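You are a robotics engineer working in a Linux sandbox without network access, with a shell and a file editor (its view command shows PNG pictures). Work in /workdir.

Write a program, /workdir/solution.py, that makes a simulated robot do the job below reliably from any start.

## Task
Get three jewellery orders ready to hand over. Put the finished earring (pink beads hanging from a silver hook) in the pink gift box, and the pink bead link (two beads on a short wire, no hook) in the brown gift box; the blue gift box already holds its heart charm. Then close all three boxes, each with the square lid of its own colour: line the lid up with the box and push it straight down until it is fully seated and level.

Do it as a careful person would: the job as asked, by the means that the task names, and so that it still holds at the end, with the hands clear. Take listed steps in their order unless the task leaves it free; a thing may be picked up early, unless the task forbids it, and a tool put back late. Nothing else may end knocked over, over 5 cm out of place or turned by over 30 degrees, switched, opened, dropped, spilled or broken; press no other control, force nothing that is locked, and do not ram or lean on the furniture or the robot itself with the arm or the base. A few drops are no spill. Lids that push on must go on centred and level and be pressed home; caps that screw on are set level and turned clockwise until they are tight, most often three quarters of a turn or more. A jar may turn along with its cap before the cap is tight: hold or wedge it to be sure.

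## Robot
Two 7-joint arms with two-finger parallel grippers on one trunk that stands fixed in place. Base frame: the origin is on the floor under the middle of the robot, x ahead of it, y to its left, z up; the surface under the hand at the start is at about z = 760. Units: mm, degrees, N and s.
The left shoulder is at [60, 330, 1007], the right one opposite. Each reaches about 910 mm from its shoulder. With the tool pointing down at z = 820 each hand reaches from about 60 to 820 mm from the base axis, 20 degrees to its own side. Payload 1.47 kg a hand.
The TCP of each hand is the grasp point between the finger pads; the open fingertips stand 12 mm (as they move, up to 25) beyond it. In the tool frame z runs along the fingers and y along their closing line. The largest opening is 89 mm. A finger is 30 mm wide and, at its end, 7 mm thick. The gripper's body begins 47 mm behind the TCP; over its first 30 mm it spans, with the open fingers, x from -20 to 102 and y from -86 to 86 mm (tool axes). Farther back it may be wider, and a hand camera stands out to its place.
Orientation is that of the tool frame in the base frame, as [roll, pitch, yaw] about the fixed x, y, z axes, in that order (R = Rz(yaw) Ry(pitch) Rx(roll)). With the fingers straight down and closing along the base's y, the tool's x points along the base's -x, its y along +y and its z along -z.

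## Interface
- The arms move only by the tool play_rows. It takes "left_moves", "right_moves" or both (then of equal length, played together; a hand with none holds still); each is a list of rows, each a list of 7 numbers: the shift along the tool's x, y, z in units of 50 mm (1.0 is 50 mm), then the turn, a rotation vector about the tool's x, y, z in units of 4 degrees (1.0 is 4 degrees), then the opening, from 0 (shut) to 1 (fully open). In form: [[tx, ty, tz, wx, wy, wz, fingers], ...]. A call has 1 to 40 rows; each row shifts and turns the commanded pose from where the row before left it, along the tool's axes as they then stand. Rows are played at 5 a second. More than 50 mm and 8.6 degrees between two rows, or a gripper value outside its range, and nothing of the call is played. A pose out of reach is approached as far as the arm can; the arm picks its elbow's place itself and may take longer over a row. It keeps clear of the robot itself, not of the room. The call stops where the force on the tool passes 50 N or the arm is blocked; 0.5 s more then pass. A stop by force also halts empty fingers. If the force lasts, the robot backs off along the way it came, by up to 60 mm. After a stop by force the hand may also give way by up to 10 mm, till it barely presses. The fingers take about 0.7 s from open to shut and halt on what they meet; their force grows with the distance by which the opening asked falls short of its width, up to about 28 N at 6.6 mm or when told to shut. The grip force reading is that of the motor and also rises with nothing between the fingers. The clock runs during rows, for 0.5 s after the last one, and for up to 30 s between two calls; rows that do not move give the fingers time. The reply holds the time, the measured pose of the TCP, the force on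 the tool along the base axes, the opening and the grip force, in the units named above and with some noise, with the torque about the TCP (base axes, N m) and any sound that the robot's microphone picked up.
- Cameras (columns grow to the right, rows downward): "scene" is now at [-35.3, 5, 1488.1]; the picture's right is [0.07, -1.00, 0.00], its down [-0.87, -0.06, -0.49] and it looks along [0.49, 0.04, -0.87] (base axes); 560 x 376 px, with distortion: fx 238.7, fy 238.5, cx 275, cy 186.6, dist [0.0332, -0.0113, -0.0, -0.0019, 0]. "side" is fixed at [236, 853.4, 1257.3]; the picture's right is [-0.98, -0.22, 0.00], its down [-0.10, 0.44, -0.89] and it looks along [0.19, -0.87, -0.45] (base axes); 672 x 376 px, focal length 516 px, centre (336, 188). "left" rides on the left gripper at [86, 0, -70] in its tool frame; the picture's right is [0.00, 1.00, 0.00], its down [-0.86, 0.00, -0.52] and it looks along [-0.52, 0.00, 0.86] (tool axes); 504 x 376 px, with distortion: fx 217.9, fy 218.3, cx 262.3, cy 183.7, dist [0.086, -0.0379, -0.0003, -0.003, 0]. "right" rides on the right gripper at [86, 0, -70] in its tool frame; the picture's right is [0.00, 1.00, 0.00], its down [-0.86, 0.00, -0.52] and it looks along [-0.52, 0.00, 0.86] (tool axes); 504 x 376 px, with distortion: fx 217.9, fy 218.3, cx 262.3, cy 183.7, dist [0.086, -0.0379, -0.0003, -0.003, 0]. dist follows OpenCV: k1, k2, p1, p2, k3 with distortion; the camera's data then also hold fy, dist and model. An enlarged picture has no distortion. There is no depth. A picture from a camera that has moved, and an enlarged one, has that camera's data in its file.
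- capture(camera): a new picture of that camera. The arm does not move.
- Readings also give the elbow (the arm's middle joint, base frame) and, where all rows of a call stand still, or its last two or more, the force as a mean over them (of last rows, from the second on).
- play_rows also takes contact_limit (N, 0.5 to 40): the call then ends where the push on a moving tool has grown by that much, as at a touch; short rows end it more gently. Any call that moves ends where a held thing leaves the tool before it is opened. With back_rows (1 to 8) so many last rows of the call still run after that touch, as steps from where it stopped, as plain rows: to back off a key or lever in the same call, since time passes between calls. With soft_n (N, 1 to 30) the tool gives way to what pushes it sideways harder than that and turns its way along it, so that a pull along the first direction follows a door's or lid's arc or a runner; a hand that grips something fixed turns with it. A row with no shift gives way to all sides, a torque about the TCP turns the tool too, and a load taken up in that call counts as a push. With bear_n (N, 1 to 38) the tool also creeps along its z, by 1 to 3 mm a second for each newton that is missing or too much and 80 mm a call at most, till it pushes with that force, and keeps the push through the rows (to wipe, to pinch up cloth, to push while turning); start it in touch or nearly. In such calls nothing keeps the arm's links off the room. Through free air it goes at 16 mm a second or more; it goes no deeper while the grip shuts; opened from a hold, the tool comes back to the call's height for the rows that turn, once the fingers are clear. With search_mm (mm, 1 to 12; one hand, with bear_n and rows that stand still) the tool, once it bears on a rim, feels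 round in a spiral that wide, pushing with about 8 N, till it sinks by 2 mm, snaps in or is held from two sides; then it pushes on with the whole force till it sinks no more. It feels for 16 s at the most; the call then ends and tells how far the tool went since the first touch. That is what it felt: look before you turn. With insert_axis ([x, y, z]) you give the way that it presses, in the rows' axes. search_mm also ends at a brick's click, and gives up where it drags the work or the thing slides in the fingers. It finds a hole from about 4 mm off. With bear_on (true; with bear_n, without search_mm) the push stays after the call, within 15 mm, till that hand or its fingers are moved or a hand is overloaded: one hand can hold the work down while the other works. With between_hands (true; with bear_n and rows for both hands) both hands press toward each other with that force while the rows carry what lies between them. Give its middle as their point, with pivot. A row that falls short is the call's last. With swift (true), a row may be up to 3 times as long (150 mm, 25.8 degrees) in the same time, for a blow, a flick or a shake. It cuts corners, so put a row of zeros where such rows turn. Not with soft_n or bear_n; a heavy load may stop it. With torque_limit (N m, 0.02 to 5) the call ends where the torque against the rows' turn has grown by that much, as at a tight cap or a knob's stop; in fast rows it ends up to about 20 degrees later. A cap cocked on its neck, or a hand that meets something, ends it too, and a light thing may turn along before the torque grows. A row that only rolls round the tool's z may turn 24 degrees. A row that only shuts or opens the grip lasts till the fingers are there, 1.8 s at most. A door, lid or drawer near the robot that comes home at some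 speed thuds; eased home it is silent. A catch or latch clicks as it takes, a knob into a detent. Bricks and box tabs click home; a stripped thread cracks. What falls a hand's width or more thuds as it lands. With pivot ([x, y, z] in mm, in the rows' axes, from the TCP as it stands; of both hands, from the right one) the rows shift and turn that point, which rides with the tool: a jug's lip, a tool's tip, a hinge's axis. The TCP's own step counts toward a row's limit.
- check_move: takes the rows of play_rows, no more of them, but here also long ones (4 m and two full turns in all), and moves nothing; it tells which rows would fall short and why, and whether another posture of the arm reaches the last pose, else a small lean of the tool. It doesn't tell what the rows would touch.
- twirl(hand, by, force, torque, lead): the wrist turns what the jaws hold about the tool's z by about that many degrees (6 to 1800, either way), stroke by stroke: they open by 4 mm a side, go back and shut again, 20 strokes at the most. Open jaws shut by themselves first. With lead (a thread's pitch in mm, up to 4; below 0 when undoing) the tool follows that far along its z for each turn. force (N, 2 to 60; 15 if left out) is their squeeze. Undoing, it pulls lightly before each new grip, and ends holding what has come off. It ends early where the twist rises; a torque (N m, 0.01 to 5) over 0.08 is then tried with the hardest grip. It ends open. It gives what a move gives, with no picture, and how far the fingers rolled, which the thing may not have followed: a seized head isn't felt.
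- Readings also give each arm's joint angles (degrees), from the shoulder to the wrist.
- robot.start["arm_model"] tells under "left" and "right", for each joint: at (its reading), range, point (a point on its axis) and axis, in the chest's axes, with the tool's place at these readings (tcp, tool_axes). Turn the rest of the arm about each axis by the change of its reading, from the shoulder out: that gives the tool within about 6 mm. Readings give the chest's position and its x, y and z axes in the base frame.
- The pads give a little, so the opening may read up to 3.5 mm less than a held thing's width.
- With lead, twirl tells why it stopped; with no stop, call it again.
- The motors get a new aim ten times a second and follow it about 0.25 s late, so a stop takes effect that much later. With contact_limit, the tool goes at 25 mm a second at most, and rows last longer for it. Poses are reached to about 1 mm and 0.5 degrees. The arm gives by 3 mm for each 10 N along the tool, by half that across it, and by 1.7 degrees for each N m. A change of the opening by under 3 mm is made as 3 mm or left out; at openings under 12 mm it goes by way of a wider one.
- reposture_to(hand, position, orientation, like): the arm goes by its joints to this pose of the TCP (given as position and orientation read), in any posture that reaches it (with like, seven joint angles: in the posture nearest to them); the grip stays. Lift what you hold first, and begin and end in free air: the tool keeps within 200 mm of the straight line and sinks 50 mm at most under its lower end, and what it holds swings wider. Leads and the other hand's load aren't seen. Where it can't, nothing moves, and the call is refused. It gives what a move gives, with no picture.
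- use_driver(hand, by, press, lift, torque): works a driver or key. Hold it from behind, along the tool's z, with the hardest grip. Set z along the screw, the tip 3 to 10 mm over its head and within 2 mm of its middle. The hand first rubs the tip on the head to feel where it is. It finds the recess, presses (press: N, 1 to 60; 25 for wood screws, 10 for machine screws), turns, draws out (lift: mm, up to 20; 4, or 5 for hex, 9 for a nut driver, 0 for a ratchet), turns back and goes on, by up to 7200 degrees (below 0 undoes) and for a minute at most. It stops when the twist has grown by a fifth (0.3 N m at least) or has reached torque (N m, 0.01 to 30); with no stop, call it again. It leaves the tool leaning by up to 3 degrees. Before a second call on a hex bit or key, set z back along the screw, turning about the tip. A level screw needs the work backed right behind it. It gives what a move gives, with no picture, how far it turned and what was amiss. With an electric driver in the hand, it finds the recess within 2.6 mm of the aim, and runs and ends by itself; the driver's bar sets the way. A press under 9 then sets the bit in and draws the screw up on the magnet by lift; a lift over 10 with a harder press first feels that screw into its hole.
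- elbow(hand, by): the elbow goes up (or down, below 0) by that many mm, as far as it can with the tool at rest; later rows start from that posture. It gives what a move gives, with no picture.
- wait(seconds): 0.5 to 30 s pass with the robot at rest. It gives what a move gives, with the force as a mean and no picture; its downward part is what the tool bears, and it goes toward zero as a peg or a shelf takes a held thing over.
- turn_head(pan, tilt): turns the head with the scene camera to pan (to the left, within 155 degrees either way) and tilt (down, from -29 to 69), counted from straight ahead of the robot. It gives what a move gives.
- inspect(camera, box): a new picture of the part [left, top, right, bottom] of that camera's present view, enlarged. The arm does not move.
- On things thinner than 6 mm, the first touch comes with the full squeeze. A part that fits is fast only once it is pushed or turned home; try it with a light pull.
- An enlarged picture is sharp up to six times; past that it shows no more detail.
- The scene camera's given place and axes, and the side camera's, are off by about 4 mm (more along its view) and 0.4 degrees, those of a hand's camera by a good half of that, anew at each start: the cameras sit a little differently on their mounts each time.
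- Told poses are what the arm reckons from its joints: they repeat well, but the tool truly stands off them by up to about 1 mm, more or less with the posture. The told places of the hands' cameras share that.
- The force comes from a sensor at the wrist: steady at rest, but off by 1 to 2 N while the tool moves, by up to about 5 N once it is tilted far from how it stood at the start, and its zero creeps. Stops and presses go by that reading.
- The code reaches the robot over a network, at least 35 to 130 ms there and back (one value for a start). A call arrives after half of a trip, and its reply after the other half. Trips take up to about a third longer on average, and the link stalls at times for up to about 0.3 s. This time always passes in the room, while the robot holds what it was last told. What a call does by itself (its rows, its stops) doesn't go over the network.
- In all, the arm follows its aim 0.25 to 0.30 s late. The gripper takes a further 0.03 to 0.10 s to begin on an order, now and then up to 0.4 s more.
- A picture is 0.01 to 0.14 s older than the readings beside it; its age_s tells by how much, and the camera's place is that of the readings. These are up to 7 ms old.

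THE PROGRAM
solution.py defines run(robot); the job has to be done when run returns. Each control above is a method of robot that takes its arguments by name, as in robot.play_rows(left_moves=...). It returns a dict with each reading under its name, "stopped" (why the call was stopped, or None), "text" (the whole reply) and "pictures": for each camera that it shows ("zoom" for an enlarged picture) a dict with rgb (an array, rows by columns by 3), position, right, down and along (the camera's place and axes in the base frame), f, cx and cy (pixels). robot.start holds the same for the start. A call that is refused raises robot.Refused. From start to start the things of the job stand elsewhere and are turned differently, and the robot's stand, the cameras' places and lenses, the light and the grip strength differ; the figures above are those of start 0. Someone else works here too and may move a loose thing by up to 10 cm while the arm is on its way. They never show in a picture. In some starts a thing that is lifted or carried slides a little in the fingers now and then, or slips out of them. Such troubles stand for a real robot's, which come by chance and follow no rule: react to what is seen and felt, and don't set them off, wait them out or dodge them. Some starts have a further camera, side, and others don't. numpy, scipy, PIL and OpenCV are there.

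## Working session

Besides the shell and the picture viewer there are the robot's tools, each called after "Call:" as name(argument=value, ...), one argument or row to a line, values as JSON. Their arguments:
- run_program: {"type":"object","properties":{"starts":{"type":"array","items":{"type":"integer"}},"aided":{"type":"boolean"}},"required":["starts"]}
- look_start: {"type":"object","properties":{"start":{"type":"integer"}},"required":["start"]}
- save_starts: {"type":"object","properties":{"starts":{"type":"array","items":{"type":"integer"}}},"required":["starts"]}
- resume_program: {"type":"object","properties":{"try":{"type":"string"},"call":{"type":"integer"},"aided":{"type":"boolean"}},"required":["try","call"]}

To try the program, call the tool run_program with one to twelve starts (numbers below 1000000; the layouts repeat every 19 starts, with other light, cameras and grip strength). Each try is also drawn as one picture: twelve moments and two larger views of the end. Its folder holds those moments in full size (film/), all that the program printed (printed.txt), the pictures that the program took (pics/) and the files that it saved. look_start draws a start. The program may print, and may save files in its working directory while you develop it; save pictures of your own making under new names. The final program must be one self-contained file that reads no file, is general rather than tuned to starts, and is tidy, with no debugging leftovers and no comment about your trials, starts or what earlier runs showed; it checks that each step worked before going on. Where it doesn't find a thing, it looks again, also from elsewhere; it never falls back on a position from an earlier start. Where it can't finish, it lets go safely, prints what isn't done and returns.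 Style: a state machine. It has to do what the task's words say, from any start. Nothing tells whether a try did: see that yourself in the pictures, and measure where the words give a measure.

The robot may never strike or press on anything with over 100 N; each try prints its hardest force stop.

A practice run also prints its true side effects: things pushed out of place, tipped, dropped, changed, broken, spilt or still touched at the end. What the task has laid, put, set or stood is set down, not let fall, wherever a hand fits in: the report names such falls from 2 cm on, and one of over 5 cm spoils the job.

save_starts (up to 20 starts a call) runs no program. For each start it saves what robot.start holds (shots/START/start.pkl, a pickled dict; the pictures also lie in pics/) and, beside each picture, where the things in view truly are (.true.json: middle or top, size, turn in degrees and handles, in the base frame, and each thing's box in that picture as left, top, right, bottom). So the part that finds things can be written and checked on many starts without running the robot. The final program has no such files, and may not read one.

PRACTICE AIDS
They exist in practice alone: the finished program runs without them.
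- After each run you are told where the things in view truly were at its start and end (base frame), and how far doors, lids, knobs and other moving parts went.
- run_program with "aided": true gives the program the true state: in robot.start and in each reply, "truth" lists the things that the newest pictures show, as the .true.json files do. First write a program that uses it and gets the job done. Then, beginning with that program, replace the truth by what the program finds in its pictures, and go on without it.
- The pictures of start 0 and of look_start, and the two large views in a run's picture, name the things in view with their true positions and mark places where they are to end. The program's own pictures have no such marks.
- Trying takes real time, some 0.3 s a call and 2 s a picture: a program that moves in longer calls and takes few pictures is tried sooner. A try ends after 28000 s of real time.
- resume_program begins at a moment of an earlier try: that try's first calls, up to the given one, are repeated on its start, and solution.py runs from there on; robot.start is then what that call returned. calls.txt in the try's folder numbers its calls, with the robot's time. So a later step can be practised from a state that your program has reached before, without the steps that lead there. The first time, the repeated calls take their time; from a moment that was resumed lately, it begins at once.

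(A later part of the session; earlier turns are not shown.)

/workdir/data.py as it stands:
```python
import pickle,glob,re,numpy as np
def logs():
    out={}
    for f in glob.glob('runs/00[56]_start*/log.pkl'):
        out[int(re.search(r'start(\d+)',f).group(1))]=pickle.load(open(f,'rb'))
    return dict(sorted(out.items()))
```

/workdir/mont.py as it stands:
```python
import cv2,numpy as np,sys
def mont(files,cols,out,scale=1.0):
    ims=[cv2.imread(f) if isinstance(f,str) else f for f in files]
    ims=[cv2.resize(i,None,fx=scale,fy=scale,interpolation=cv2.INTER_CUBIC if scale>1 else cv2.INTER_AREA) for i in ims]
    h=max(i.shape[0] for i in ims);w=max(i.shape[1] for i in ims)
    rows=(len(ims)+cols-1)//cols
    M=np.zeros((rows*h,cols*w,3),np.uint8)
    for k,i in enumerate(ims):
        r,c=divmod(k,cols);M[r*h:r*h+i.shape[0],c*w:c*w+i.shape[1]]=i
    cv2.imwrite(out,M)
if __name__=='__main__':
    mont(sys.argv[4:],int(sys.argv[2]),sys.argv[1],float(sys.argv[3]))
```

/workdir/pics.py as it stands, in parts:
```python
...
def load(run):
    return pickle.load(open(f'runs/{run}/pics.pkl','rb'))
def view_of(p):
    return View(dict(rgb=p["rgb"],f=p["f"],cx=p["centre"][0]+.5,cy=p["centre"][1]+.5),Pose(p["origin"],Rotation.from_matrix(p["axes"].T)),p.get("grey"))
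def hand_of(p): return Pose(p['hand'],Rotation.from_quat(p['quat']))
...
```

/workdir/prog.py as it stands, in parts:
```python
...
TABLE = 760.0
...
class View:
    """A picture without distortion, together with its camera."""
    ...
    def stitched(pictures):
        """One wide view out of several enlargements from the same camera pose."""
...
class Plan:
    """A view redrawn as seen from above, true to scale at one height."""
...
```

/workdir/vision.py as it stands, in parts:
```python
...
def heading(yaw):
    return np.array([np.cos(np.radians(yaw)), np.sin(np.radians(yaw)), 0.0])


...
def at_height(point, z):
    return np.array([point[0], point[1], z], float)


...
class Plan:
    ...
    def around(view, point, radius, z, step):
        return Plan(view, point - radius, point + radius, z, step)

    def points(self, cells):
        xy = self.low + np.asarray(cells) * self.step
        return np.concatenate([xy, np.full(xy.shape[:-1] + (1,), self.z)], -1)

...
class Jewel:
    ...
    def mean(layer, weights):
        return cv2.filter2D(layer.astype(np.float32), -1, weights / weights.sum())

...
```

```bash
cd /workdir && grep "!! setback the .* arm was stopped" runs/*/log.txt | cut -c1-220; grep -c "left the tool" runs/*/log.txt | grep -v ":0"; python3 ev.py 013,014,015,016,017,018,019,020,021,022,023,024 | cut -c1-300
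```

```text
runs/013_start1/log.txt:!! setback the left arm was stopped: stopped in row 1 (left hand): the held thing left the tool; the commanded pose is now the measured one
runs/013_start7/log.txt:!! setback the left arm was stopped: stopped in row 7 (left hand): the held thing left the tool; the commanded pose is now the measured one
runs/017_start10/log.txt:!! setback the left arm was stopped: stopped in row 1 (left hand): the held thing left the tool; the commanded pose is now the measured one
runs/025_start1/log.txt:!! setback the right arm was stopped: stopped in row 1 (right hand): the force on the tool passed its limit at 50 N (the readings are from after the stop); the commanded pose is now the measured o
runs/009_start0/log.txt:2
runs/013_start1/log.txt:2
runs/013_start7/log.txt:2
runs/017_start0/log.txt:1
runs/017_start10/log.txt:3
runs/019_start10/log.txt:1
runs/021_start15/log.txt:2
runs/022_start17/log.txt:1
runs/022_start6/log.txt:1
runs/023_start27/log.txt:1
runs/023_start38/log.txt:1
runs/024_start36/log.txt:1
runs/024_start53/log.txt:1
runs/025_start1/log.txt:1
013_start1 put_jewel [link] LEFT op=0.0/20.5; push_lid [blue] caught  SHIFT (-0.03 -0.04 0.79 | 0.81 0.95 -0.47) 1.96 share 0.95 settle  0.33 -1.22  0.96
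013_start12 push_lid [blue] caught  SHIFT (-0.23 0.02 -1.28 | -0.23 -2.03 0.18) 2.76 share 0.54 settle -0.7   0.45 -0.2 ; align_lid [blue] in_hand (-0.11 0.00 -7.27 | -0.37 -5.58 0.21)
013_start15 push_lid [brown] caught  SHIFT (0.27 0.17 1.10 | -1.82 0.86 0.26) 2.88 share 0.95 settle  0.38  0.25 -0.01; push_lid [brown] caught  SHIFT (0.39 0.19 1.34 | -1.64 1.54 -0.00) 3.44 share 0.91 settle  0.35  0.5  -0.01; push_lid [brown] caught  SHIFT (0.34 0.00 0.61 | -0.91 1.09 0.19) 1.94 
013_start16 push_lid [pink] caught  SHIFT (0.15 0.06 -0.25 | -1.04 -1.40 -0.66) 1.87 share 0.67 settle  0.06 -0.03  0.65
013_start2 find_lid [pink] none55
013_start4 push_lid [pink] caught  SHIFT (-0.34 -0.30 0.59 | 1.83 -3.80 -0.18) 4.34 share 0.41 settle -0.29  0.15 -0.43; align_lid [pink] in_hand (-0.39 0.00 -7.41 | 0.97 -4.26 -0.08)
013_start5 find_lid [blue] none55
013_start7 align_lid [blue] LEFT op=73.0/0.1
017_start0 pick_lid [brown] LEFT op=73.9/2.1
017_start10 pick_lid [brown] LEFT op=72.9/0.1; align_lid [brown] in_hand (-0.66 -0.02 -6.63 | -0.17 3.20 0.06); push_lid [brown] caught  SHIFT (-0.19 0.07 -0.59 | -0.74 -1.09 -0.02) 1.79 share 0.95 settle -0.18  0.22  0.43; push_lid [brown] caught  SHIFT (0.42 0.21 0.61 | -2.27 0.67 -0.07) 2.56 shar
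017_start13 push_lid [pink] caught  SHIFT (0.45 0.05 0.21 | -0.04 2.79 0.12) 2.09 share 0.99 settle 0.35 0.25 0.19; align_lid [pink] in_hand (0.38 0.02 -7.40 | -0.64 3.30 -0.01); align_lid [brown] slid  SHIFT (0.09 0.13 0.50 | -0.79 0.79 0.01) 1.54 share 0.41 settle -0.05  0.31  0.53
017_start3 push_lid [brown] caught  SHIFT (0.10 0.17 1.22 | -1.73 0.71 -0.08) 2.83 share 0.83 settle -0.28  0.25 -0.21; push_lid [brown] caught  SHIFT (-0.57 -0.11 0.75 | 0.56 -1.04 -0.10) 1.82 share 0.94 settle -0.19  0.21  0.5 
019_start10 find_lid [brown] LEFT op=70.8/21.1
021_start15 find_lid [brown] LEFT op=74.0/0.7; find_lid [blue] LEFT op=74.3/1.1
022_start10 align_lid [pink] none50; align_lid [pink] none150; align_lid [pink] none150; align_lid [pink] none50; align_lid [pink] jump155; align_lid [pink] jump38; align_lid [pink] jump6; push_lid [blue] caught  SHIFT (0.09 0.04 0.66 | -0.81 0.93 0.06) 1.80 share 0.99 settle -0.25  0.36 -0.27; push
022_start12 find_lid [pink] jump23
022_start14 find_lid [pink] none55
022_start15 find_lid [pink] jump3
022_start17 pick_lid [blue] LEFT op=73.7/0.3; align_lid [blue] jump8
022_start3 align_lid [blue] none50; align_lid [blue] none150
022_start6 pick_lid [pink] LEFT op=74.1/1.2
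023_start24 find_lid [brown] none55
023_start27 pick_lid [pink] LEFT op=73.5/0.6
023_start28 put_jewel [link] jump32; put_jewel [link] jump38; put_jewel [link] jump69; put_jewel [link] jump33; put_jewel [link] jump7; align_lid [blue] jump6
023_start32 find_lid [blue] none55
023_start35 find_lid [pink] none55; find_lid [pink] jump10
023_start38 pick_lid [brown] LEFT op=74.3/1.9
024_start20 push_lid [pink] caught  SHIFT (-0.00 0.11 1.07 | -1.54 0.18 -0.21) 2.20 share 0.97 settle  0.16 -0.01  0.41
024_start21 find_lid [brown] jump24; find_lid [brown] jump51; push_lid [brown] caught  SHIFT (0.19 0.02 0.01 | -0.46 2.00 0.23) 1.64 share 0.98 settle -0.12  0.05  0.77
024_start22 push_lid [blue] caught  SHIFT (-0.36 -0.09 -0.40 | 0.29 -3.76 -0.11) 3.06 share 0.80 settle -0.09  0.16 -0.11; align_lid [blue] in_hand (-1.05 -0.09 -8.04 | 0.34 -3.85 -0.19)
024_start36 pick_lid [pink] LEFT op=73.6/0.1; push_lid [blue] caught  SHIFT (0.19 -0.17 0.30 | 0.71 1.55 0.08) 1.79 share 1.00 settle  0.08 -0.2  -0.65
024_start53 find_lid [pink] jump62; find_lid [pink] jump21; push_lid [brown] caught  SHIFT (-0.42 0.02 0.34 | -0.58 -4.10 0.09) 3.45 share 0.54 settle -0.23 -0.07  0.06; align_lid [brown] in_hand (-0.81 0.13 -7.54 | -0.94 -3.62 -0.04); pick_lid [blue] LEFT op=74.0/0.1
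024_start58 find_lid [brown] jump10
024_start77 find_lid [pink] jump26
```

```bash
cd /workdir && for s in 0 3 11; do echo "--- $s"; grep -n "INJECT\|setback\|leads\|jewels\|boxes {" runs/025_start$s/log.txt | cut -c1-230 | head -42; done
```

```text
--- 0
4:   boxes {'pink': '(496.42 -67.86 786.00 | 0.00 0.00 61.47)', 'blue': '(488.62 161.23 786.00 | 0.00 0.00 0.02)', 'brown': '(351.05 -21.10 786.00 | 0.00 0.00 20.62)'} lids {'blue': '(367.78 163.26 772.00 | 0.00 0.00 70.40)', 'bro
5:   leads [([538.0, -297.0], 0.71, 122), ([567.0, 377.0], 0.7, 0), ([752.0, 350.0], 0.43, 0), ([859.0, 398.0], 0.4, 56), ([757.0, 335.0], 0.4, 0), ([727.0, 337.0], 0.4, 0), ([724.0, 320.0], 0.38, 0), ([763.0, 363.0], 0.38, 0)]
12:    jewels [([527.5, -296.5], 173, 0.72, 298)]
17:    jewels [([527.5, -296.0], 172, 0.74, 322), ([477.5, -346.5], 90, 0.27, 0)]
31:!! INJECT earring mid (533.10 -239.50 842.70 | -0.10 0.10 -144.80)
32:!! setback *
43:   boxes {'pink': '(496.38 -67.89 786.00 | 0.00 0.00 61.42)', 'blue': '(488.62 161.19 786.00 | 0.00 0.00 0.03)', 'brown': '(351.04 -21.14 786.00 | 0.00 0.00 20.62)'} lids {'blue': '(367.81 163.22 772.00 | 0.00 0.00 70.41)', 'br
44:   leads [([510.0, -225.0], 0.69, 0), ([567.0, 377.0], 0.68, 0), ([859.0, 397.0], 0.41, 10), ([752.0, 350.0], 0.41, 0), ([724.0, 320.0], 0.4, 0), ([757.0, 334.0], 0.38, 0), ([727.0, 337.0], 0.38, 0), ([758.0, 317.0], 0.37, 0)]
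49:    jewels [([501.0, -225.5], -129, 0.79, 96), ([450.0, -285.0], -90, 0.58, 0)]
54:    jewels [([500.5, -225.5], -129, 0.82, 119)]
79:    jewels [([490.0, -68.8], -26, 0.82, 98)]
89:    jewels [([557.0, 374.5], -60, 0.77, 0)]
94:    jewels [([557.0, 375.0], -59, 0.78, 0)]
108:!! INJECT link mid (476.20 192.10 821.10 | 0.00 0.10 72.90)
109:!! setback *
120:   boxes {'pink': '(496.66 -67.78 786.00 | 0.00 0.00 61.64)', 'blue': '(488.61 161.19 786.00 | 0.00 0.00 -0.00)', 'brown': '(351.05 -21.14 786.00 | 0.00 0.00 20.62)'} lids {'blue': '(367.80 163.21 772.00 | 0.00 0.00 70.41)', '
121:   leads [([752.0, 350.0], 0.43, 0), ([859.0, 397.0], 0.42, 132), ([724.0, 320.0], 0.39, 0), ([763.0, 363.0], 0.39, 0), ([757.0, 334.0], 0.39, 0), ([758.0, 317.0], 0.38, 0), ([727.0, 337.0], 0.36, 0), ([866.0, 389.0], 0.36, 12
126:    jewels [([739.5, 347.5], -18, 0.49, 0), ([721.0, 331.0], -27, 0.37, 0), ([745.5, 315.0], 13, 0.31, 0), ([711.5, 317.5], 5, 0.25, 0)]
127:!! setback it is not what the head camera saw
133:   boxes {'pink': '(496.63 -67.79 786.00 | 0.00 0.00 61.57)', 'blue': '(488.61 161.19 786.00 | 0.00 0.00 -0.01)', 'brown': '(351.04 -21.14 786.00 | 0.00 0.00 20.61)'} lids {'blue': '(367.80 163.21 772.00 | 0.00 0.00 70.40)', '
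134:   leads [([752.0, 350.0], 0.43, 0), ([724.0, 320.0], 0.4, 0), ([757.0, 334.0], 0.38, 0), ([727.0, 337.0], 0.37, 0), ([758.0, 317.0], 0.37, 0), ([859.0, 397.0], 0.37, 4), ([763.0, 363.0], 0.36, 0), ([739.0, 316.0], 0.36, 0)]
139:    jewels [([740.5, 347.5], -17, 0.49, 0), ([722.0, 331.0], -29, 0.39, 0), ([745.0, 331.5], 31, 0.33, 0), ([751.0, 360.0], 31, 0.3, 0)]
140:!! setback it is not what the head camera saw
146:   boxes {'pink': '(496.64 -67.78 786.00 | 0.00 0.00 61.62)', 'blue': '(488.61 161.19 786.00 | 0.00 0.00 0.01)', 'brown': '(351.05 -21.14 786.00 | 0.00 0.00 20.62)'} lids {'blue': '(367.80 163.22 772.00 | 0.00 0.00 70.40)', 'b
147:   leads [([752.0, 350.0], 0.45, 0), ([763.0, 363.0], 0.39, 0), ([757.0, 334.0], 0.39, 0), ([727.0, 337.0], 0.39, 0), ([724.0, 320.0], 0.38, 0), ([758.0, 317.0], 0.38, 0), ([859.0, 398.0], 0.37, 0), ([866.0, 389.0], 0.36, 111)
152:    jewels [([740.5, 346.5], -18, 0.46, 0), ([722.0, 330.5], -29, 0.37, 0), ([745.0, 331.0], 32, 0.28, 0), ([713.0, 317.0], 64, 0.28, 0)]
153:!! setback it is not what the head camera saw
159:   boxes {'pink': '(496.65 -67.78 786.00 | 0.00 0.00 61.64)', 'blue': '(488.62 161.19 786.00 | 0.00 0.00 0.00)', 'brown': '(351.04 -21.14 786.00 | 0.00 0.00 20.62)'} lids {'blue': '(367.81 163.21 772.00 | 0.00 0.00 70.37)', 'b
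160:   leads [([752.0, 350.0], 0.42, 0), ([859.0, 398.0], 0.41, 0), ([759.0, 318.0], 0.38, 0), ([757.0, 334.0], 0.38, 0), ([724.0, 320.0], 0.38, 0), ([763.0, 363.0], 0.38, 0), ([866.0, 389.0], 0.37, 5), ([727.0, 337.0], 0.36, 0)]
165:    jewels [([838.5, 414.5], -77, 0.46, 4455), ([887.5, 358.0], 70, 0.42, 5132), ([857.0, 440.5], -27, 0.42, 4417), ([862.5, 362.5], 91, 0.38, 4471)]
166:!! setback it is not what the head camera saw
172:   boxes {'pink': '(496.64 -67.79 786.00 | 0.00 0.00 61.57)', 'blue': '(488.60 161.19 786.00 | 0.00 0.00 0.03)', 'brown': '(351.04 -21.14 786.00 | 0.00 0.00 20.62)'} lids {'blue': '(367.80 163.21 772.00 | 0.00 0.00 70.38)', 'b
173:   leads [([752.0, 350.0], 0.44, 0), ([859.0, 398.0], 0.42, 0), ([758.0, 317.0], 0.39, 0), ([757.0, 334.0], 0.39, 0), ([724.0, 320.0], 0.38, 0), ([727.0, 337.0], 0.38, 0), ([739.0, 364.0], 0.36, 0), ([763.0, 363.0], 0.35, 0)]
195:    jewels [([478.0, 184.5], 95, 0.47, 3)]
196:!! setback it is not what the head camera saw
202:   boxes {'pink': '(496.64 -67.79 786.00 | 0.00 0.00 61.61)', 'blue': '(488.61 161.19 786.00 | 0.00 0.00 0.01)', 'brown': '(351.04 -21.14 786.00 | 0.00 0.00 20.62)'} lids {'blue': '(367.80 163.23 772.00 | 0.00 0.00 70.39)', 'p
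203:   leads []
225:!! INJECT pink hover (531.30 -86.40 818.70 | -0.20 -0.30 -28.30)
226:!! setback *
237:   boxes {'pink': '(496.12 -67.74 786.00 | 0.00 0.00 61.07)', 'blue': '(488.61 161.19 786.00 | 0.00 0.00 0.01)', 'brown': '(351.05 -21.14 786.00 | 0.00 0.00 20.62)'} lids {'blue': '(367.80 163.22 772.00 | 0.00 0.00 70.41)'}
238:   leads []
324:!! INJECT blue mid (482.40 132.30 820.40 | -0.30 -0.00 23.00)
--- 3
4:   boxes {'brown': '(453.68 -152.07 786.00 | 0.00 0.00 59.01)', 'blue': '(586.33 145.21 786.00 | 0.00 0.00 -0.44)', 'pink': '(480.48 88.73 786.00 | 0.00 0.00 11.11)'} lids {'pink': '(589.26 -126.99 772.00 | 0.00 0.00 53.57)', 'b
5:   leads [([619.0, 6.0], 0.72, 0), ([537.0, -274.0], 0.66, 276), ([846.0, 331.0], 0.42, 0), ([819.0, 301.0], 0.38, 0), ([851.0, 315.0], 0.38, 0), ([822.0, 318.0], 0.36, 0), ([833.0, 345.0], 0.36, 0), ([853.0, 299.0], 0.36, 0)]
12:    jewels [([531.0, -256.5], 64, 0.78, 156)]
17:    jewels [([530.5, -257.0], 64, 0.82, 259)]
31:!! INJECT earring hover (488.00 49.60 841.60 | 0.00 -0.10 -78.90)
32:!! setback *
43:   boxes {'brown': '(453.65 -152.09 786.00 | 0.00 0.00 58.94)', 'blue': '(586.28 145.19 786.00 | 0.00 0.00 -0.48)', 'pink': '(480.43 88.72 786.00 | 0.00 0.00 11.03)'} lids {'pink': '(589.23 -126.91 772.00 | 0.00 0.00 53.47)', '
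44:   leads [([619.0, 6.0], 0.71, 0), ([846.0, 331.0], 0.42, 0), ([818.0, 301.0], 0.4, 0), ([851.0, 315.0], 0.38, 0), ([853.0, 299.0], 0.38, 0), ([833.0, 345.0], 0.37, 0), ([828.0, 315.0], 0.35, 0), ([857.0, 344.0], 0.35, 0)]
51:    jewels [([612.0, 21.0], 73, 0.76, 0)]
57:    jewels [([840.0, 345.5], -18, 0.45, 0), ([821.5, 329.0], -25, 0.31, 0), ([846.0, 313.0], 9, 0.27, 0), ([827.5, 319.0], 87, 0.23, 0)]
58:!! setback it is not what the head camera saw
64:   boxes {'brown': '(453.65 -152.07 786.00 | 0.00 0.00 58.99)', 'blue': '(586.29 145.20 786.00 | 0.00 0.00 -0.47)', 'pink': '(480.43 88.72 786.00 | 0.00 0.00 11.01)'} lids {'pink': '(589.20 -126.91 772.00 | 0.00 0.00 53.41)', '
65:   leads [([619.0, 6.0], 0.7, 0), ([846.0, 331.0], 0.41, 0), ([818.0, 301.0], 0.39, 0), ([851.0, 315.0], 0.38, 0), ([853.0, 299.0], 0.37, 0), ([833.0, 345.0], 0.37, 0), ([828.0, 315.0], 0.36, 0), ([834.0, 297.0], 0.33, 0)]
70:    jewels [([840.5, 347.0], -20, 0.49, 0), ([850.5, 360.5], 90, 0.49, 0), ([822.0, 330.5], -29, 0.37, 0), ([844.5, 331.0], 33, 0.36, 0)]
71:!! setback it is not what the head camera saw
77:   boxes {'brown': '(453.66 -152.07 786.00 | 0.00 0.00 58.98)', 'blue': '(586.27 145.21 786.00 | 0.00 0.00 -0.44)', 'pink': '(480.42 88.72 786.00 | 0.00 0.00 11.02)'} lids {'pink': '(589.26 -126.94 772.00 | 0.00 0.00 53.49)', '
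78:   leads [([619.0, 6.0], 0.7, 0), ([846.0, 331.0], 0.41, 0), ([818.0, 301.0], 0.39, 0), ([851.0, 315.0], 0.37, 0), ([853.0, 299.0], 0.37, 0), ([833.0, 345.0], 0.37, 0), ([828.0, 315.0], 0.35, 0), ([857.0, 344.0], 0.33, 0)]
83:    jewels [([840.0, 346.0], -18, 0.45, 0), ([821.5, 329.5], -26, 0.32, 0), ([846.0, 313.5], 16, 0.29, 0), ([827.5, 319.5], 89, 0.22, 0)]
84:!! setback it is not what the head camera saw
90:   boxes {'brown': '(453.73 -151.97 786.00 | 0.00 0.00 59.37)', 'blue': '(586.28 145.19 786.00 | 0.00 0.00 -0.47)', 'pink': '(480.43 88.72 786.00 | 0.00 0.00 11.02)'} lids {'pink': '(589.19 -126.95 772.00 | 0.00 0.00 53.48)', '
91:   leads [([619.0, 6.0], 0.7, 0), ([846.0, 331.0], 0.42, 0), ([818.0, 301.0], 0.4, 0), ([833.0, 345.0], 0.38, 0), ([851.0, 315.0], 0.38, 0), ([853.0, 299.0], 0.38, 0), ([828.0, 315.0], 0.36, 0), ([857.0, 344.0], 0.34, 0)]
114:    jewels [([452.0, 61.5], 46, 0.25, 338), ([494.0, 71.0], 178, 0.22, 5)]
115:!! setback it is not what the head camera saw
121:   boxes {'brown': '(453.64 -152.08 786.00 | 0.00 0.00 58.96)', 'blue': '(586.28 145.19 786.00 | 0.00 0.00 -0.50)', 'pink': '(480.43 88.72 786.00 | 0.00 0.00 11.01)'} lids {'pink': '(589.28 -126.94 772.00 | 0.00 0.00 53.43)', 
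122:   leads [([619.0, 6.0], 0.72, 0), ([846.0, 331.0], 0.41, 0), ([818.0, 301.0], 0.4, 0), ([851.0, 315.0], 0.39, 0), ([853.0, 298.0], 0.37, 0), ([833.0, 345.0], 0.37, 0), ([828.0, 315.0], 0.36, 0), ([857.0, 344.0], 0.33, 0)]
146:    jewels [([498.5, 69.0], 174, 0.25, 98)]
147:!! setback it is not what the head camera saw
153:   boxes {'brown': '(453.68 -152.03 786.00 | 0.00 0.00 59.12)', 'blue': '(586.30 145.21 786.00 | 0.00 0.00 -0.44)', 'pink': '(480.44 88.72 786.00 | 0.00 0.00 11.05)'} lids {'brown': '(452.78 -365.86 772.00 | 0.00 0.00 8.14)', 
154:   leads [([619.0, 6.0], 0.7, 0), ([846.0, 331.0], 0.4, 0), ([833.0, 345.0], 0.38, 0), ([819.0, 301.0], 0.38, 0), ([851.0, 315.0], 0.37, 0), ([853.0, 299.0], 0.37, 0), ([828.0, 315.0], 0.36, 0), ([857.0, 344.0], 0.34, 0)]
160:    jewels [([612.0, 21.0], 74, 0.77, 0)]
165:    jewels [([612.5, 21.0], 74, 0.79, 0)]
179:!! INJECT link hover (474.60 -118.10 820.80 | -0.30 0.10 59.40)
180:!! setback *
191:   boxes {'brown': '(453.64 -152.06 786.00 | 0.00 0.00 59.00)', 'blue': '(586.28 145.20 786.00 | 0.00 0.00 -0.49)', 'pink': '(480.44 88.72 786.00 | 0.00 0.00 11.05)'} lids {'brown': '(452.78 -365.86 772.00 | 0.00 0.00 8.14)', 
192:   leads [([461.0, -159.0], 0.52, 0), ([846.0, 331.0], 0.41, 0), ([818.0, 301.0], 0.39, 0), ([833.0, 345.0], 0.38, 0), ([851.0, 315.0], 0.37, 0), ([853.0, 299.0], 0.36, 0), ([828.0, 315.0], 0.36, 0), ([834.0, 297.0], 0.33, 0)]
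197:    jewels [([454.0, -143.5], 58, 0.71, 0)]
202:    jewels [([455.1, -143.1], 59, 0.8, 0)]
224:!! INJECT brown hover (487.80 -173.70 819.80 | -0.30 0.20 -30.70)
225:!! setback *
236:   boxes {'brown': '(453.56 -151.97 786.00 | 0.00 0.00 59.07)', 'blue': '(586.28 145.19 786.00 | 0.00 0.00 -0.49)', 'pink': '(480.43 88.72 786.00 | 0.00 0.00 11.02)'} lids {'blue': '(607.00 477.27 772.00 | 0.00 0.00 32.19)'}
237:   leads []
316:!! INJECT blue hover (587.70 184.80 821.40 | 0.50 0.30 89.50)
--- 11
4:   boxes {'pink': '(479.52 -66.79 786.00 | 0.00 0.00 6.16)', 'blue': '(487.15 104.13 786.00 | 0.00 0.00 -0.71)', 'brown': '(360.82 -118.16 786.00 | 0.00 0.00 21.66)'} lids {'blue': '(584.11 481.23 772.00 | 0.00 0.00 72.86)', 'pi
5:   leads [([739.0, 118.0], 0.59, 0), ([578.0, -175.0], 0.58, 106), ([858.0, 339.0], 0.45, 106), ([758.0, 260.0], 0.41, 0), ([751.0, 293.0], 0.41, 0), ([726.0, 279.0], 0.38, 0), ([723.0, 262.0], 0.35, 0), ([738.0, 307.0], 0.35, 0
12:    jewels [([570.0, -167.0], -60, 0.75, 275)]
17:    jewels [([570.5, -167.0], -61, 0.75, 276)]
31:!! INJECT earring mid (546.60 -118.10 842.50 | 0.10 0.30 -31.70)
32:!! setback *
43:   boxes {'pink': '(479.60 -66.84 786.00 | 0.00 0.00 6.33)', 'blue': '(487.11 104.12 786.00 | 0.00 0.00 -0.64)', 'brown': '(360.79 -118.19 786.00 | 0.00 0.00 21.60)'} lids {'blue': '(584.17 481.14 772.00 | 0.00 0.00 72.95)', 'p
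44:   leads [([554.0, -110.0], 0.58, 0), ([740.0, 119.0], 0.56, 0), ([751.0, 293.0], 0.4, 0), ([858.0, 339.0], 0.4, 111), ([758.0, 260.0], 0.4, 0), ([738.0, 307.0], 0.38, 0), ([725.0, 279.0], 0.37, 0), ([723.0, 262.0], 0.35, 0)]
49:    jewels [([545.0, -103.0], -121, 0.69, 341), ([494.0, -97.5], 180, 0.2, 95)]
54:    jewels [([545.5, -102.5], -121, 0.73, 343)]
80:    jewels [([512.7, -4.3], 13, 0.8, 251)]
90:    jewels [([728.5, 124.5], 31, 0.75, 0)]
95:    jewels [([728.5, 125.0], 30, 0.78, 0)]
109:!! INJECT link mid (529.10 -14.00 821.10 | 0.30 0.30 25.40)
110:!! setback *
121:   boxes {'pink': '(528.16 -8.60 786.00 | 0.00 0.00 8.62)', 'blue': '(487.10 104.19 786.00 | 0.00 0.00 -0.57)', 'brown': '(360.81 -118.19 786.00 | 0.00 0.00 21.62)'} lids {'blue': '(584.16 481.12 772.00 | 0.00 0.00 72.85)', 'p
122:   leads [([858.0, 339.0], 0.45, 21), ([751.0, 293.0], 0.41, 0), ([758.0, 260.0], 0.4, 0), ([562.0, -32.0], 0.39, 0), ([722.0, 262.0], 0.37, 0), ([738.0, 307.0], 0.37, 0), ([726.0, 279.0], 0.37, 0), ([739.0, 273.0], 0.35, 0)]
127:    jewels [([839.5, 364.0], -77, 0.46, 4345), ([888.0, 307.5], 70, 0.42, 5070), ([863.0, 312.5], 89, 0.39, 4522), ([857.5, 390.0], -24, 0.39, 4151)]
128:!! setback it is not what the head camera saw
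134:   boxes {'pink': '(528.06 -8.92 786.00 | 0.00 0.00 7.89)', 'blue': '(487.08 104.20 786.00 | 0.00 0.00 -0.54)', 'brown': '(360.80 -118.20 786.00 | 0.00 0.00 21.56)'} lids {'blue': '(584.16 481.16 772.00 | 0.00 0.00 72.89)', 'p
135:   leads [([858.0, 339.0], 0.46, 111), ([562.0, -31.0], 0.41, 10), ([751.0, 293.0], 0.4, 0), ([723.0, 262.0], 0.38, 0), ([758.0, 260.0], 0.37, 0), ([738.0, 258.0], 0.36, 0), ([738.0, 307.0], 0.35, 0), ([732.0, 276.0], 0.35, 0)
140:    jewels [([740.0, 297.5], -18, 0.49, 0), ([721.5, 281.0], -27, 0.35, 0), ([746.0, 265.0], 10, 0.31, 0), ([712.0, 267.5], -27, 0.24, 0)]
141:!! setback it is not what the head camera saw
147:   boxes {'pink': '(528.11 -9.06 786.00 | 0.00 0.00 7.57)', 'blue': '(487.15 104.18 786.00 | 0.00 0.00 -0.65)', 'brown': '(360.80 -118.22 786.00 | 0.00 0.00 21.52)'} lids {'blue': '(584.09 481.14 772.00 | 0.00 0.00 72.91)', 'p
148:   leads [([858.0, 339.0], 0.41, 0), ([562.0, -32.0], 0.4, 16), ([751.0, 293.0], 0.39, 0), ([726.0, 279.0], 0.38, 0), ([738.0, 307.0], 0.38, 0), ([723.0, 262.0], 0.37, 0), ([757.0, 259.0], 0.33, 0), ([762.0, 305.0], 0.33, 0)]
154:    jewels [([740.0, 297.0], -18, 0.48, 0), ([721.5, 280.5], -29, 0.38, 0), ([744.5, 281.5], 25, 0.31, 0), ([712.5, 267.0], 54, 0.27, 0)]
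155:!! setback it is not what the head camera saw
161:   boxes {'pink': '(528.20 -8.60 786.00 | 0.00 0.00 8.76)', 'blue': '(487.11 104.22 786.00 | 0.00 0.00 -0.58)', 'brown': '(360.80 -118.21 786.00 | 0.00 0.00 21.53)'} lids {'blue': '(584.19 481.11 772.00 | 0.00 0.00 72.81)', 'p
162:   leads [([858.0, 339.0], 0.43, 114), ([751.0, 293.0], 0.41, 0), ([723.0, 262.0], 0.4, 0), ([738.0, 307.0], 0.38, 0), ([562.0, -31.0], 0.37, 0), ([732.0, 276.0], 0.37, 0), ([756.0, 277.0], 0.36, 0), ([758.0, 260.0], 0.35, 0)]
168:    jewels [([740.0, 297.0], -18, 0.47, 0), ([721.5, 280.5], -28, 0.36, 0), ([744.5, 281.5], 31, 0.27, 0), ([712.5, 267.0], 62, 0.27, 0)]
169:!! setback it is not what the head camera saw
175:   boxes {'pink': '(528.05 -8.90 786.00 | 0.00 0.00 7.91)', 'blue': '(487.14 104.17 786.00 | 0.00 0.00 -0.70)', 'brown': '(360.81 -118.19 786.00 | 0.00 0.00 21.61)'} lids {'blue': '(584.13 481.07 772.00 | 0.00 0.00 72.95)', 'p
176:   leads [([858.0, 339.0], 0.49, 0), ([751.0, 293.0], 0.38, 0), ([562.0, -31.0], 0.37, 0), ([758.0, 260.0], 0.37, 0), ([738.0, 307.0], 0.37, 0), ([738.0, 258.0], 0.35, 0), ([726.0, 279.0], 0.35, 0), ([723.0, 262.0], 0.35, 0)]
200:    jewels [([554.0, -29.5], 167, 0.39, 256), ([510.5, -6.0], 16, 0.38, 315), ([554.5, -7.5], -82, 0.35, 579), ([551.0, 17.0], -82, 0.34, 432)]
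201:!! setback it is not what the head camera saw
207:   boxes {'pink': '(528.24 -8.59 786.00 | 0.00 0.00 8.79)', 'blue': '(487.14 104.18 786.00 | 0.00 0.00 -0.66)', 'brown': '(360.81 -118.19 786.00 | 0.00 0.00 21.62)'} lids {'blue': '(584.18 481.14 772.00 | 0.00 0.00 72.86)', 'p
208:   leads []
230:!! setback the right arm fell short of its aim
241:   boxes {'pink': '(528.17 -8.61 786.00 | 0.00 0.00 8.70)', 'blue': '(487.13 104.17 786.00 | 0.00 0.00 -0.67)', 'brown': '(360.79 -118.18 786.00 | 0.00 0.00 21.60)'} lids {'blue': '(584.15 481.15 772.00 | 0.00 0.00 72.83)', 'p
242:   leads []
315:!! INJECT blue hover (526.20 102.80 819.70 | 0.30 0.20 -0.60)
316:!! setback *
```

```bash
cd /workdir && cat pics.py; sed -n 174,196p runs/025_start0/log.txt | grep -n "pic\|==" ; echo; sed -n 92,115p runs/025_start3/log.txt | grep "pic\|=="; echo; sed -n 177,201p runs/025_start11/log.txt | grep "pic\|=="
```

```text
import pickle,numpy as np,cv2,sys
from mont import mont
from prog import *
def load(run):
    return pickle.load(open(f'runs/{run}/pics.pkl','rb'))
def view_of(p):
    return View(dict(rgb=p["rgb"],f=p["f"],cx=p["centre"][0]+.5,cy=p["centre"][1]+.5),Pose(p["origin"],Rotation.from_matrix(p["axes"].T)),p.get("grey"))
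def hand_of(p): return Pose(p['hand'],Rotation.from_quat(p['quat']))
if __name__=='__main__':
    ims=[]
    for a in sys.argv[3:]:
        if 'start' in a: P=load(a); run=a; continue
        im=P[int(a)]['rgb'][...,::-1].copy(); cv2.putText(im,f"{run[-7:]} {a}",(5,20),0,.6,(0,0,255),2); ims.append(im)
    mont(ims,int(sys.argv[1]),'view/a.png',float(sys.argv[2]))
1:== choose ['link']
2:== search ['link']
5:    pic 15 ['look', 'look_around', 'search']
7:    pic 16 ['look', 'look_around', 'search']
9:    pic 17 ['look', 'look_around', 'search']
11:    pic 18 ['look', 'look_around', 'search']
13:    pic 19 ['look', 'look_around', 'search']
17:    pic 20 ['look', 'look_around', 'search']
18:== choose ['link']
19:== find_jewel ['link']
21:    pic 21 ['look', 'look_around', 'nearest_jewel']

== choose ['earring']
== search ['earring']
    pic 8 ['look', 'look_around', 'search']
    pic 9 ['look', 'look_around', 'search']
    pic 10 ['look', 'look_around', 'search']
    pic 11 ['look', 'look_around', 'search']
    pic 12 ['look', 'look_around', 'search']
    pic 13 ['look', 'look_around', 'search']
== choose ['earring']
== find_jewel ['earring']
    pic 14 ['look', 'look_around', 'nearest_jewel']

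== choose ['link']
== search ['link']
    pic 15 ['look', 'look_around', 'search']
    pic 16 ['look', 'look_around', 'search']
    pic 17 ['look', 'look_around', 'search']
    pic 18 ['look', 'look_around', 'search']
    pic 19 ['look', 'look_around', 'search']
    pic 20 ['look', 'look_around', 'search']
== choose ['link']
== find_jewel ['link']
    pic 21 ['look', 'look_around', 'nearest_jewel']
```

```bash
cd /workdir && python3 pics.py 3 0.9 025_start0 20 21 025_start3 8 14 025_start11 20 21
```

```text
(no output)
```

View /workdir/view/a.png

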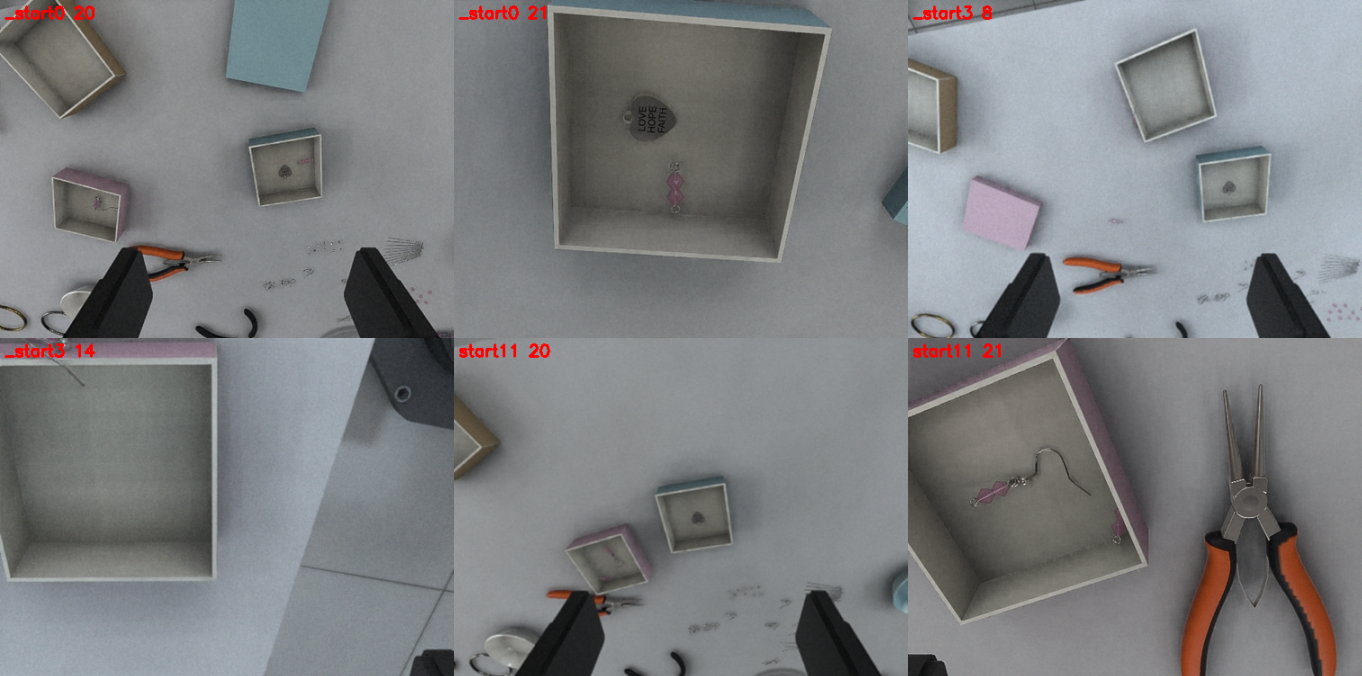

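```bash
cd /workdir && grep -n "local_hue\|background(" vision.py control.py; ls shots | head -30; python3 - <<'E'
import json,glob
f=sorted(glob.glob('shots/3/pics/*scene*.true.json'))[0]
t=json.load(open(f))
print(type(t), [ (e.get('name'), e.get('middle') or e.get('top'), e.get('size')) for e in (t if isinstance(t,list) else t.get('things',[]))][:40])
E
```

```text
vision.py:226:    def background(self, layer, width):
vision.py:235:    def local_hue(self, width):
vision.py:236:        return self.hue - np.dstack([self.background(self.hue[..., i], width) for i in (0, 1)])
0
1
10
11
12
13
14
15
16
17
18
2
3
4
5
6
7
8
9
<class 'dict'> [('gift box', None, [70.0, 70.0, 26.0]), ('gift box', None, [70.0, 70.0, 26.0]), ('gift box lid', None, [74.0, 74.0, 12.0]), ('gift box lid', None, [74.0, 74.0, 12.0]), ('gift box lid', None, [74.0, 74.0, 12.0]), ('gift box', None, [70.0, 70.0, 26.0]), ('heart charm', None, [15.0, 17.0, 1.0])]
```

```bash
cd /workdir && python3 - <<'E'
import pickle,numpy as np,cv2
from prog import *
from mont import mont
import data
L=data.logs()
ims=[]
for s in sorted(L)[:19]:
    tiles=[e['pic'] for e in L[s] if e['tag']=='tile']
    v=View.stitched(tiles)
    pl=Plan(v,np.array([100,-650.]),np.array([950,700.]),TABLE,4.0)
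    im=(pl.rgb*pl.seen[...,None]).astype(np.uint8)[::-1,::-1,::-1].copy()
    def px(x,y): return (int((700-y)/4),int((950-x)/4))
    cv2.rectangle(im,px(280-60,-220),px(620,220),(0,0,255),1)
    cv2.putText(im,str(s),(3,14),0,.5,(0,255,255),1)
    ims.append(im)
mont(ims,5,'view/a.png',0.85)
E
```

```text
(no output)
```

View /workdir/view/a.png

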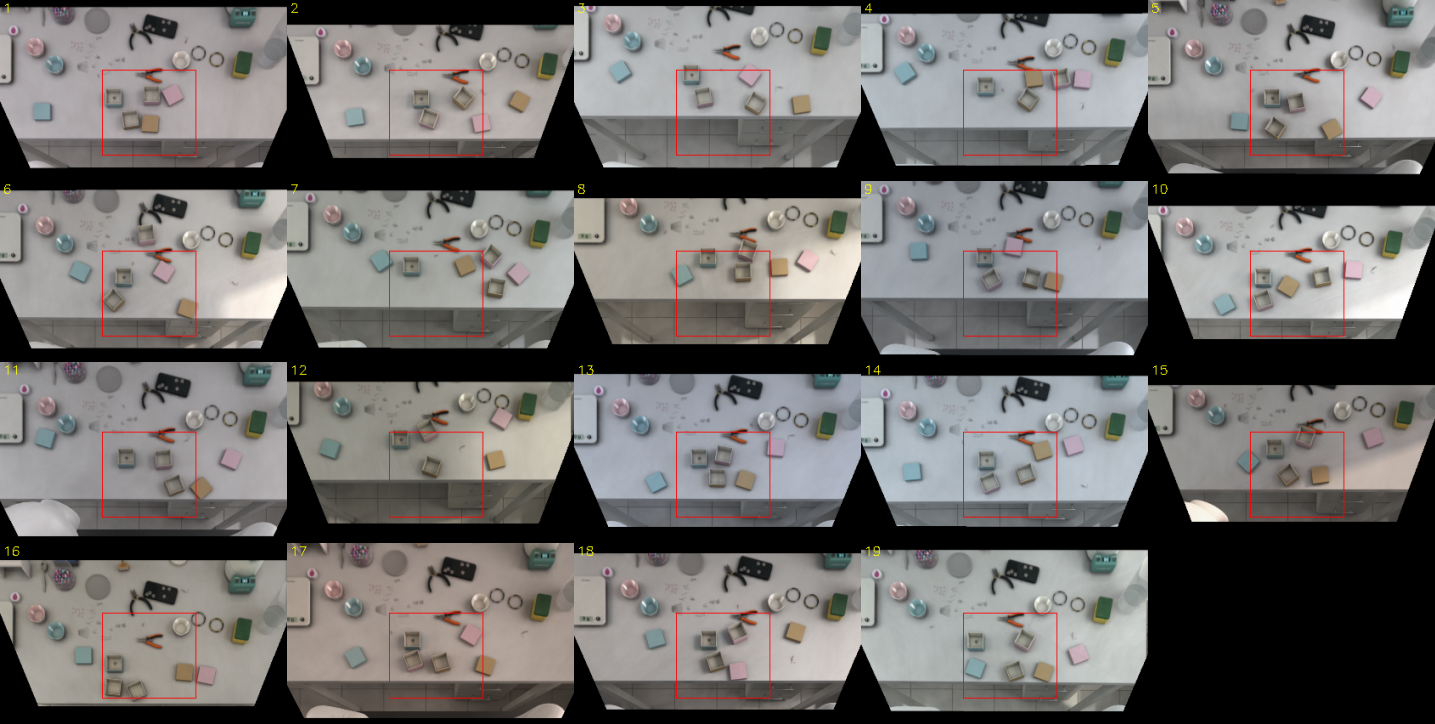

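```bash
cd /workdir && cp control.py control_old4.py && cp vision.py vision_old4.py && cat > t33.py <<'E'
import glob,re,numpy as np
from pics import *
H=[]
for d in sorted(glob.glob('runs/02[234]_start*')):
    run=d.split('/')[1]; P=load(run)
    for p in P:
        if 'check_jewel' in p['names'][:3]:
            v=view_of(p); h=hand_of(p); c=at_height(h.p-60*heading(h.yaw),TABLE)
            pl=Plan.around(v,c,22,TABLE+3,0.5); big=Plan.around(v,c,70,TABLE+3,0.5)
            pts=big.points(np.moveaxis(np.indices(big.light.shape),0,-1)); far=(np.hypot(*(pts-c)[...,:2].T).T>62)&big.seen
            H.append([*np.median(pl.hue[pl.seen],0),*np.median(big.hue[far],0)])
H=np.array(H); print(len(H),H.mean(0).round(3),H.std(0).round(3),H.min(0).round(3),H.max(0).round(3))
E
python3 t33.py; cat t_survey.py | head -40; cat t31.py
```

```text
67 [ 0.016 -0.068 -0.002  0.   ] [0.005 0.008 0.002 0.002] [ 0.006 -0.091 -0.007 -0.006] [ 0.03  -0.053  0.005  0.006]
from data import *
from vision import *
import time,sys
D=logs()
for s,L in D.items():
    t0=time.time()
    V=View.stitched([e['pic'] for e in L if e['tag']=='tile'])
    if s==6: cv2.imwrite('view/wide.png',V.rgb[:,:,::-1])
    T=[t for e in L if e['tag'] in('tile','scene') for t in e['truth']]
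    def err(p,name):
        t=min([t for t in T if t['name']==name],key=lambda t:apart(t['centre'],p.p))
        return '%3.0f,%3.0f,%4.1f'%(p.p[0]-t['centre'][0],p.p[1]-t['centre'][1],wrap(p.yaw-t['yaw'],90))
    lo,hi=(170,-620),(880,660)
    B=find_boxes(V,lo,hi)
    o='%2d '%s
    for c in HUES:
        o+=' B%s '%c[:2]+((err(B[c],'gift box')+' %.2f %.2f'%(fit_box(V,B[c],FLAT).share,wall_colours(V,B[c])[c])) if c in B else 'NONE')
    for c in HUES:
        f=find_lid(V,c,lo,hi)
        o+=' L%s '%c[:2]+((err(f.pose,'gift box lid')+' %.2f'%f.share) if f else 'NONE')
    print(o,'%.1fs'%(time.time()-t0))
import glob,re,sys
from t28 import *
T=pickle.load(open('jewel_truth.pkl','rb')); T={k%19:v for k,v in T.items()}; T.setdefault(0,([529,-296,763],[557,374,763]))
def job(f):
    n=int(re.search(r'start(\d+)',f).group(1)); P=pickle.load(open(f,'rb')); out=[]
    L=open(f.replace('pics.pkl','log.txt')).read().split('\n'); step=None; steps={}
    for l in L:
        m=re.match(r"== \w+ \['(\w+)'",l)
        if m: step=m.group(1)
        m=re.match(r"\s+pic (\d+)",l)
        if m: steps[int(m.group(1))]=step
    for i,p in enumerate(P):
        nm=p['names']
        if 'calibrate' in nm or not ('nearest_jewel' in nm or 'check_jewel' in nm): continue
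        v=masked(p); hand=hand_of(p); chk='check_jewel' in nm
        c=at_height(hand.apply([-60*chk,0,0]),763)
        js=[j for j in find_jewels(v,c-55,c+55,0.5,0.3) if apart(j.pose.p,c)<35]
        if not js: continue
        j=js[0]
        if chk: kind=steps[i]
        else:
            d=[apart(j.pose.p,t) for t in T[n%19]]
            if min(d)>25: continue
            kind=('earring','link')[int(np.argmin(d))]
        out.append(dict(run=f.split('/')[1],i=i,kind=kind,where='check' if chk else 'pick' if 'pick_jewel' in nm else 'find',p=p,centre=j.pose.p,yaw=j.pose.yaw,n=len(j.wire),score=j.score))
    return out
if __name__=='__main__':
    print(T[1])
    fs=[f for r in ('013','017','022','023') for f in sorted(glob.glob(f'runs/{r}_start*/pics.pkl'))]
    R=sum(Pool(2).map(job,fs),[]); pickle.dump(R,open('jewel_views.pkl','wb'))
    for kind in ('earring','link'):
        for w in ('find','pick','check'):
            S=sorted([(r['n'],r['run'][:3]+r['run'][9:],r['i']) for r in R if r['kind']==kind and r['where']==w],reverse=kind=='link')
            print(kind,w,len(S),S[:7])
```

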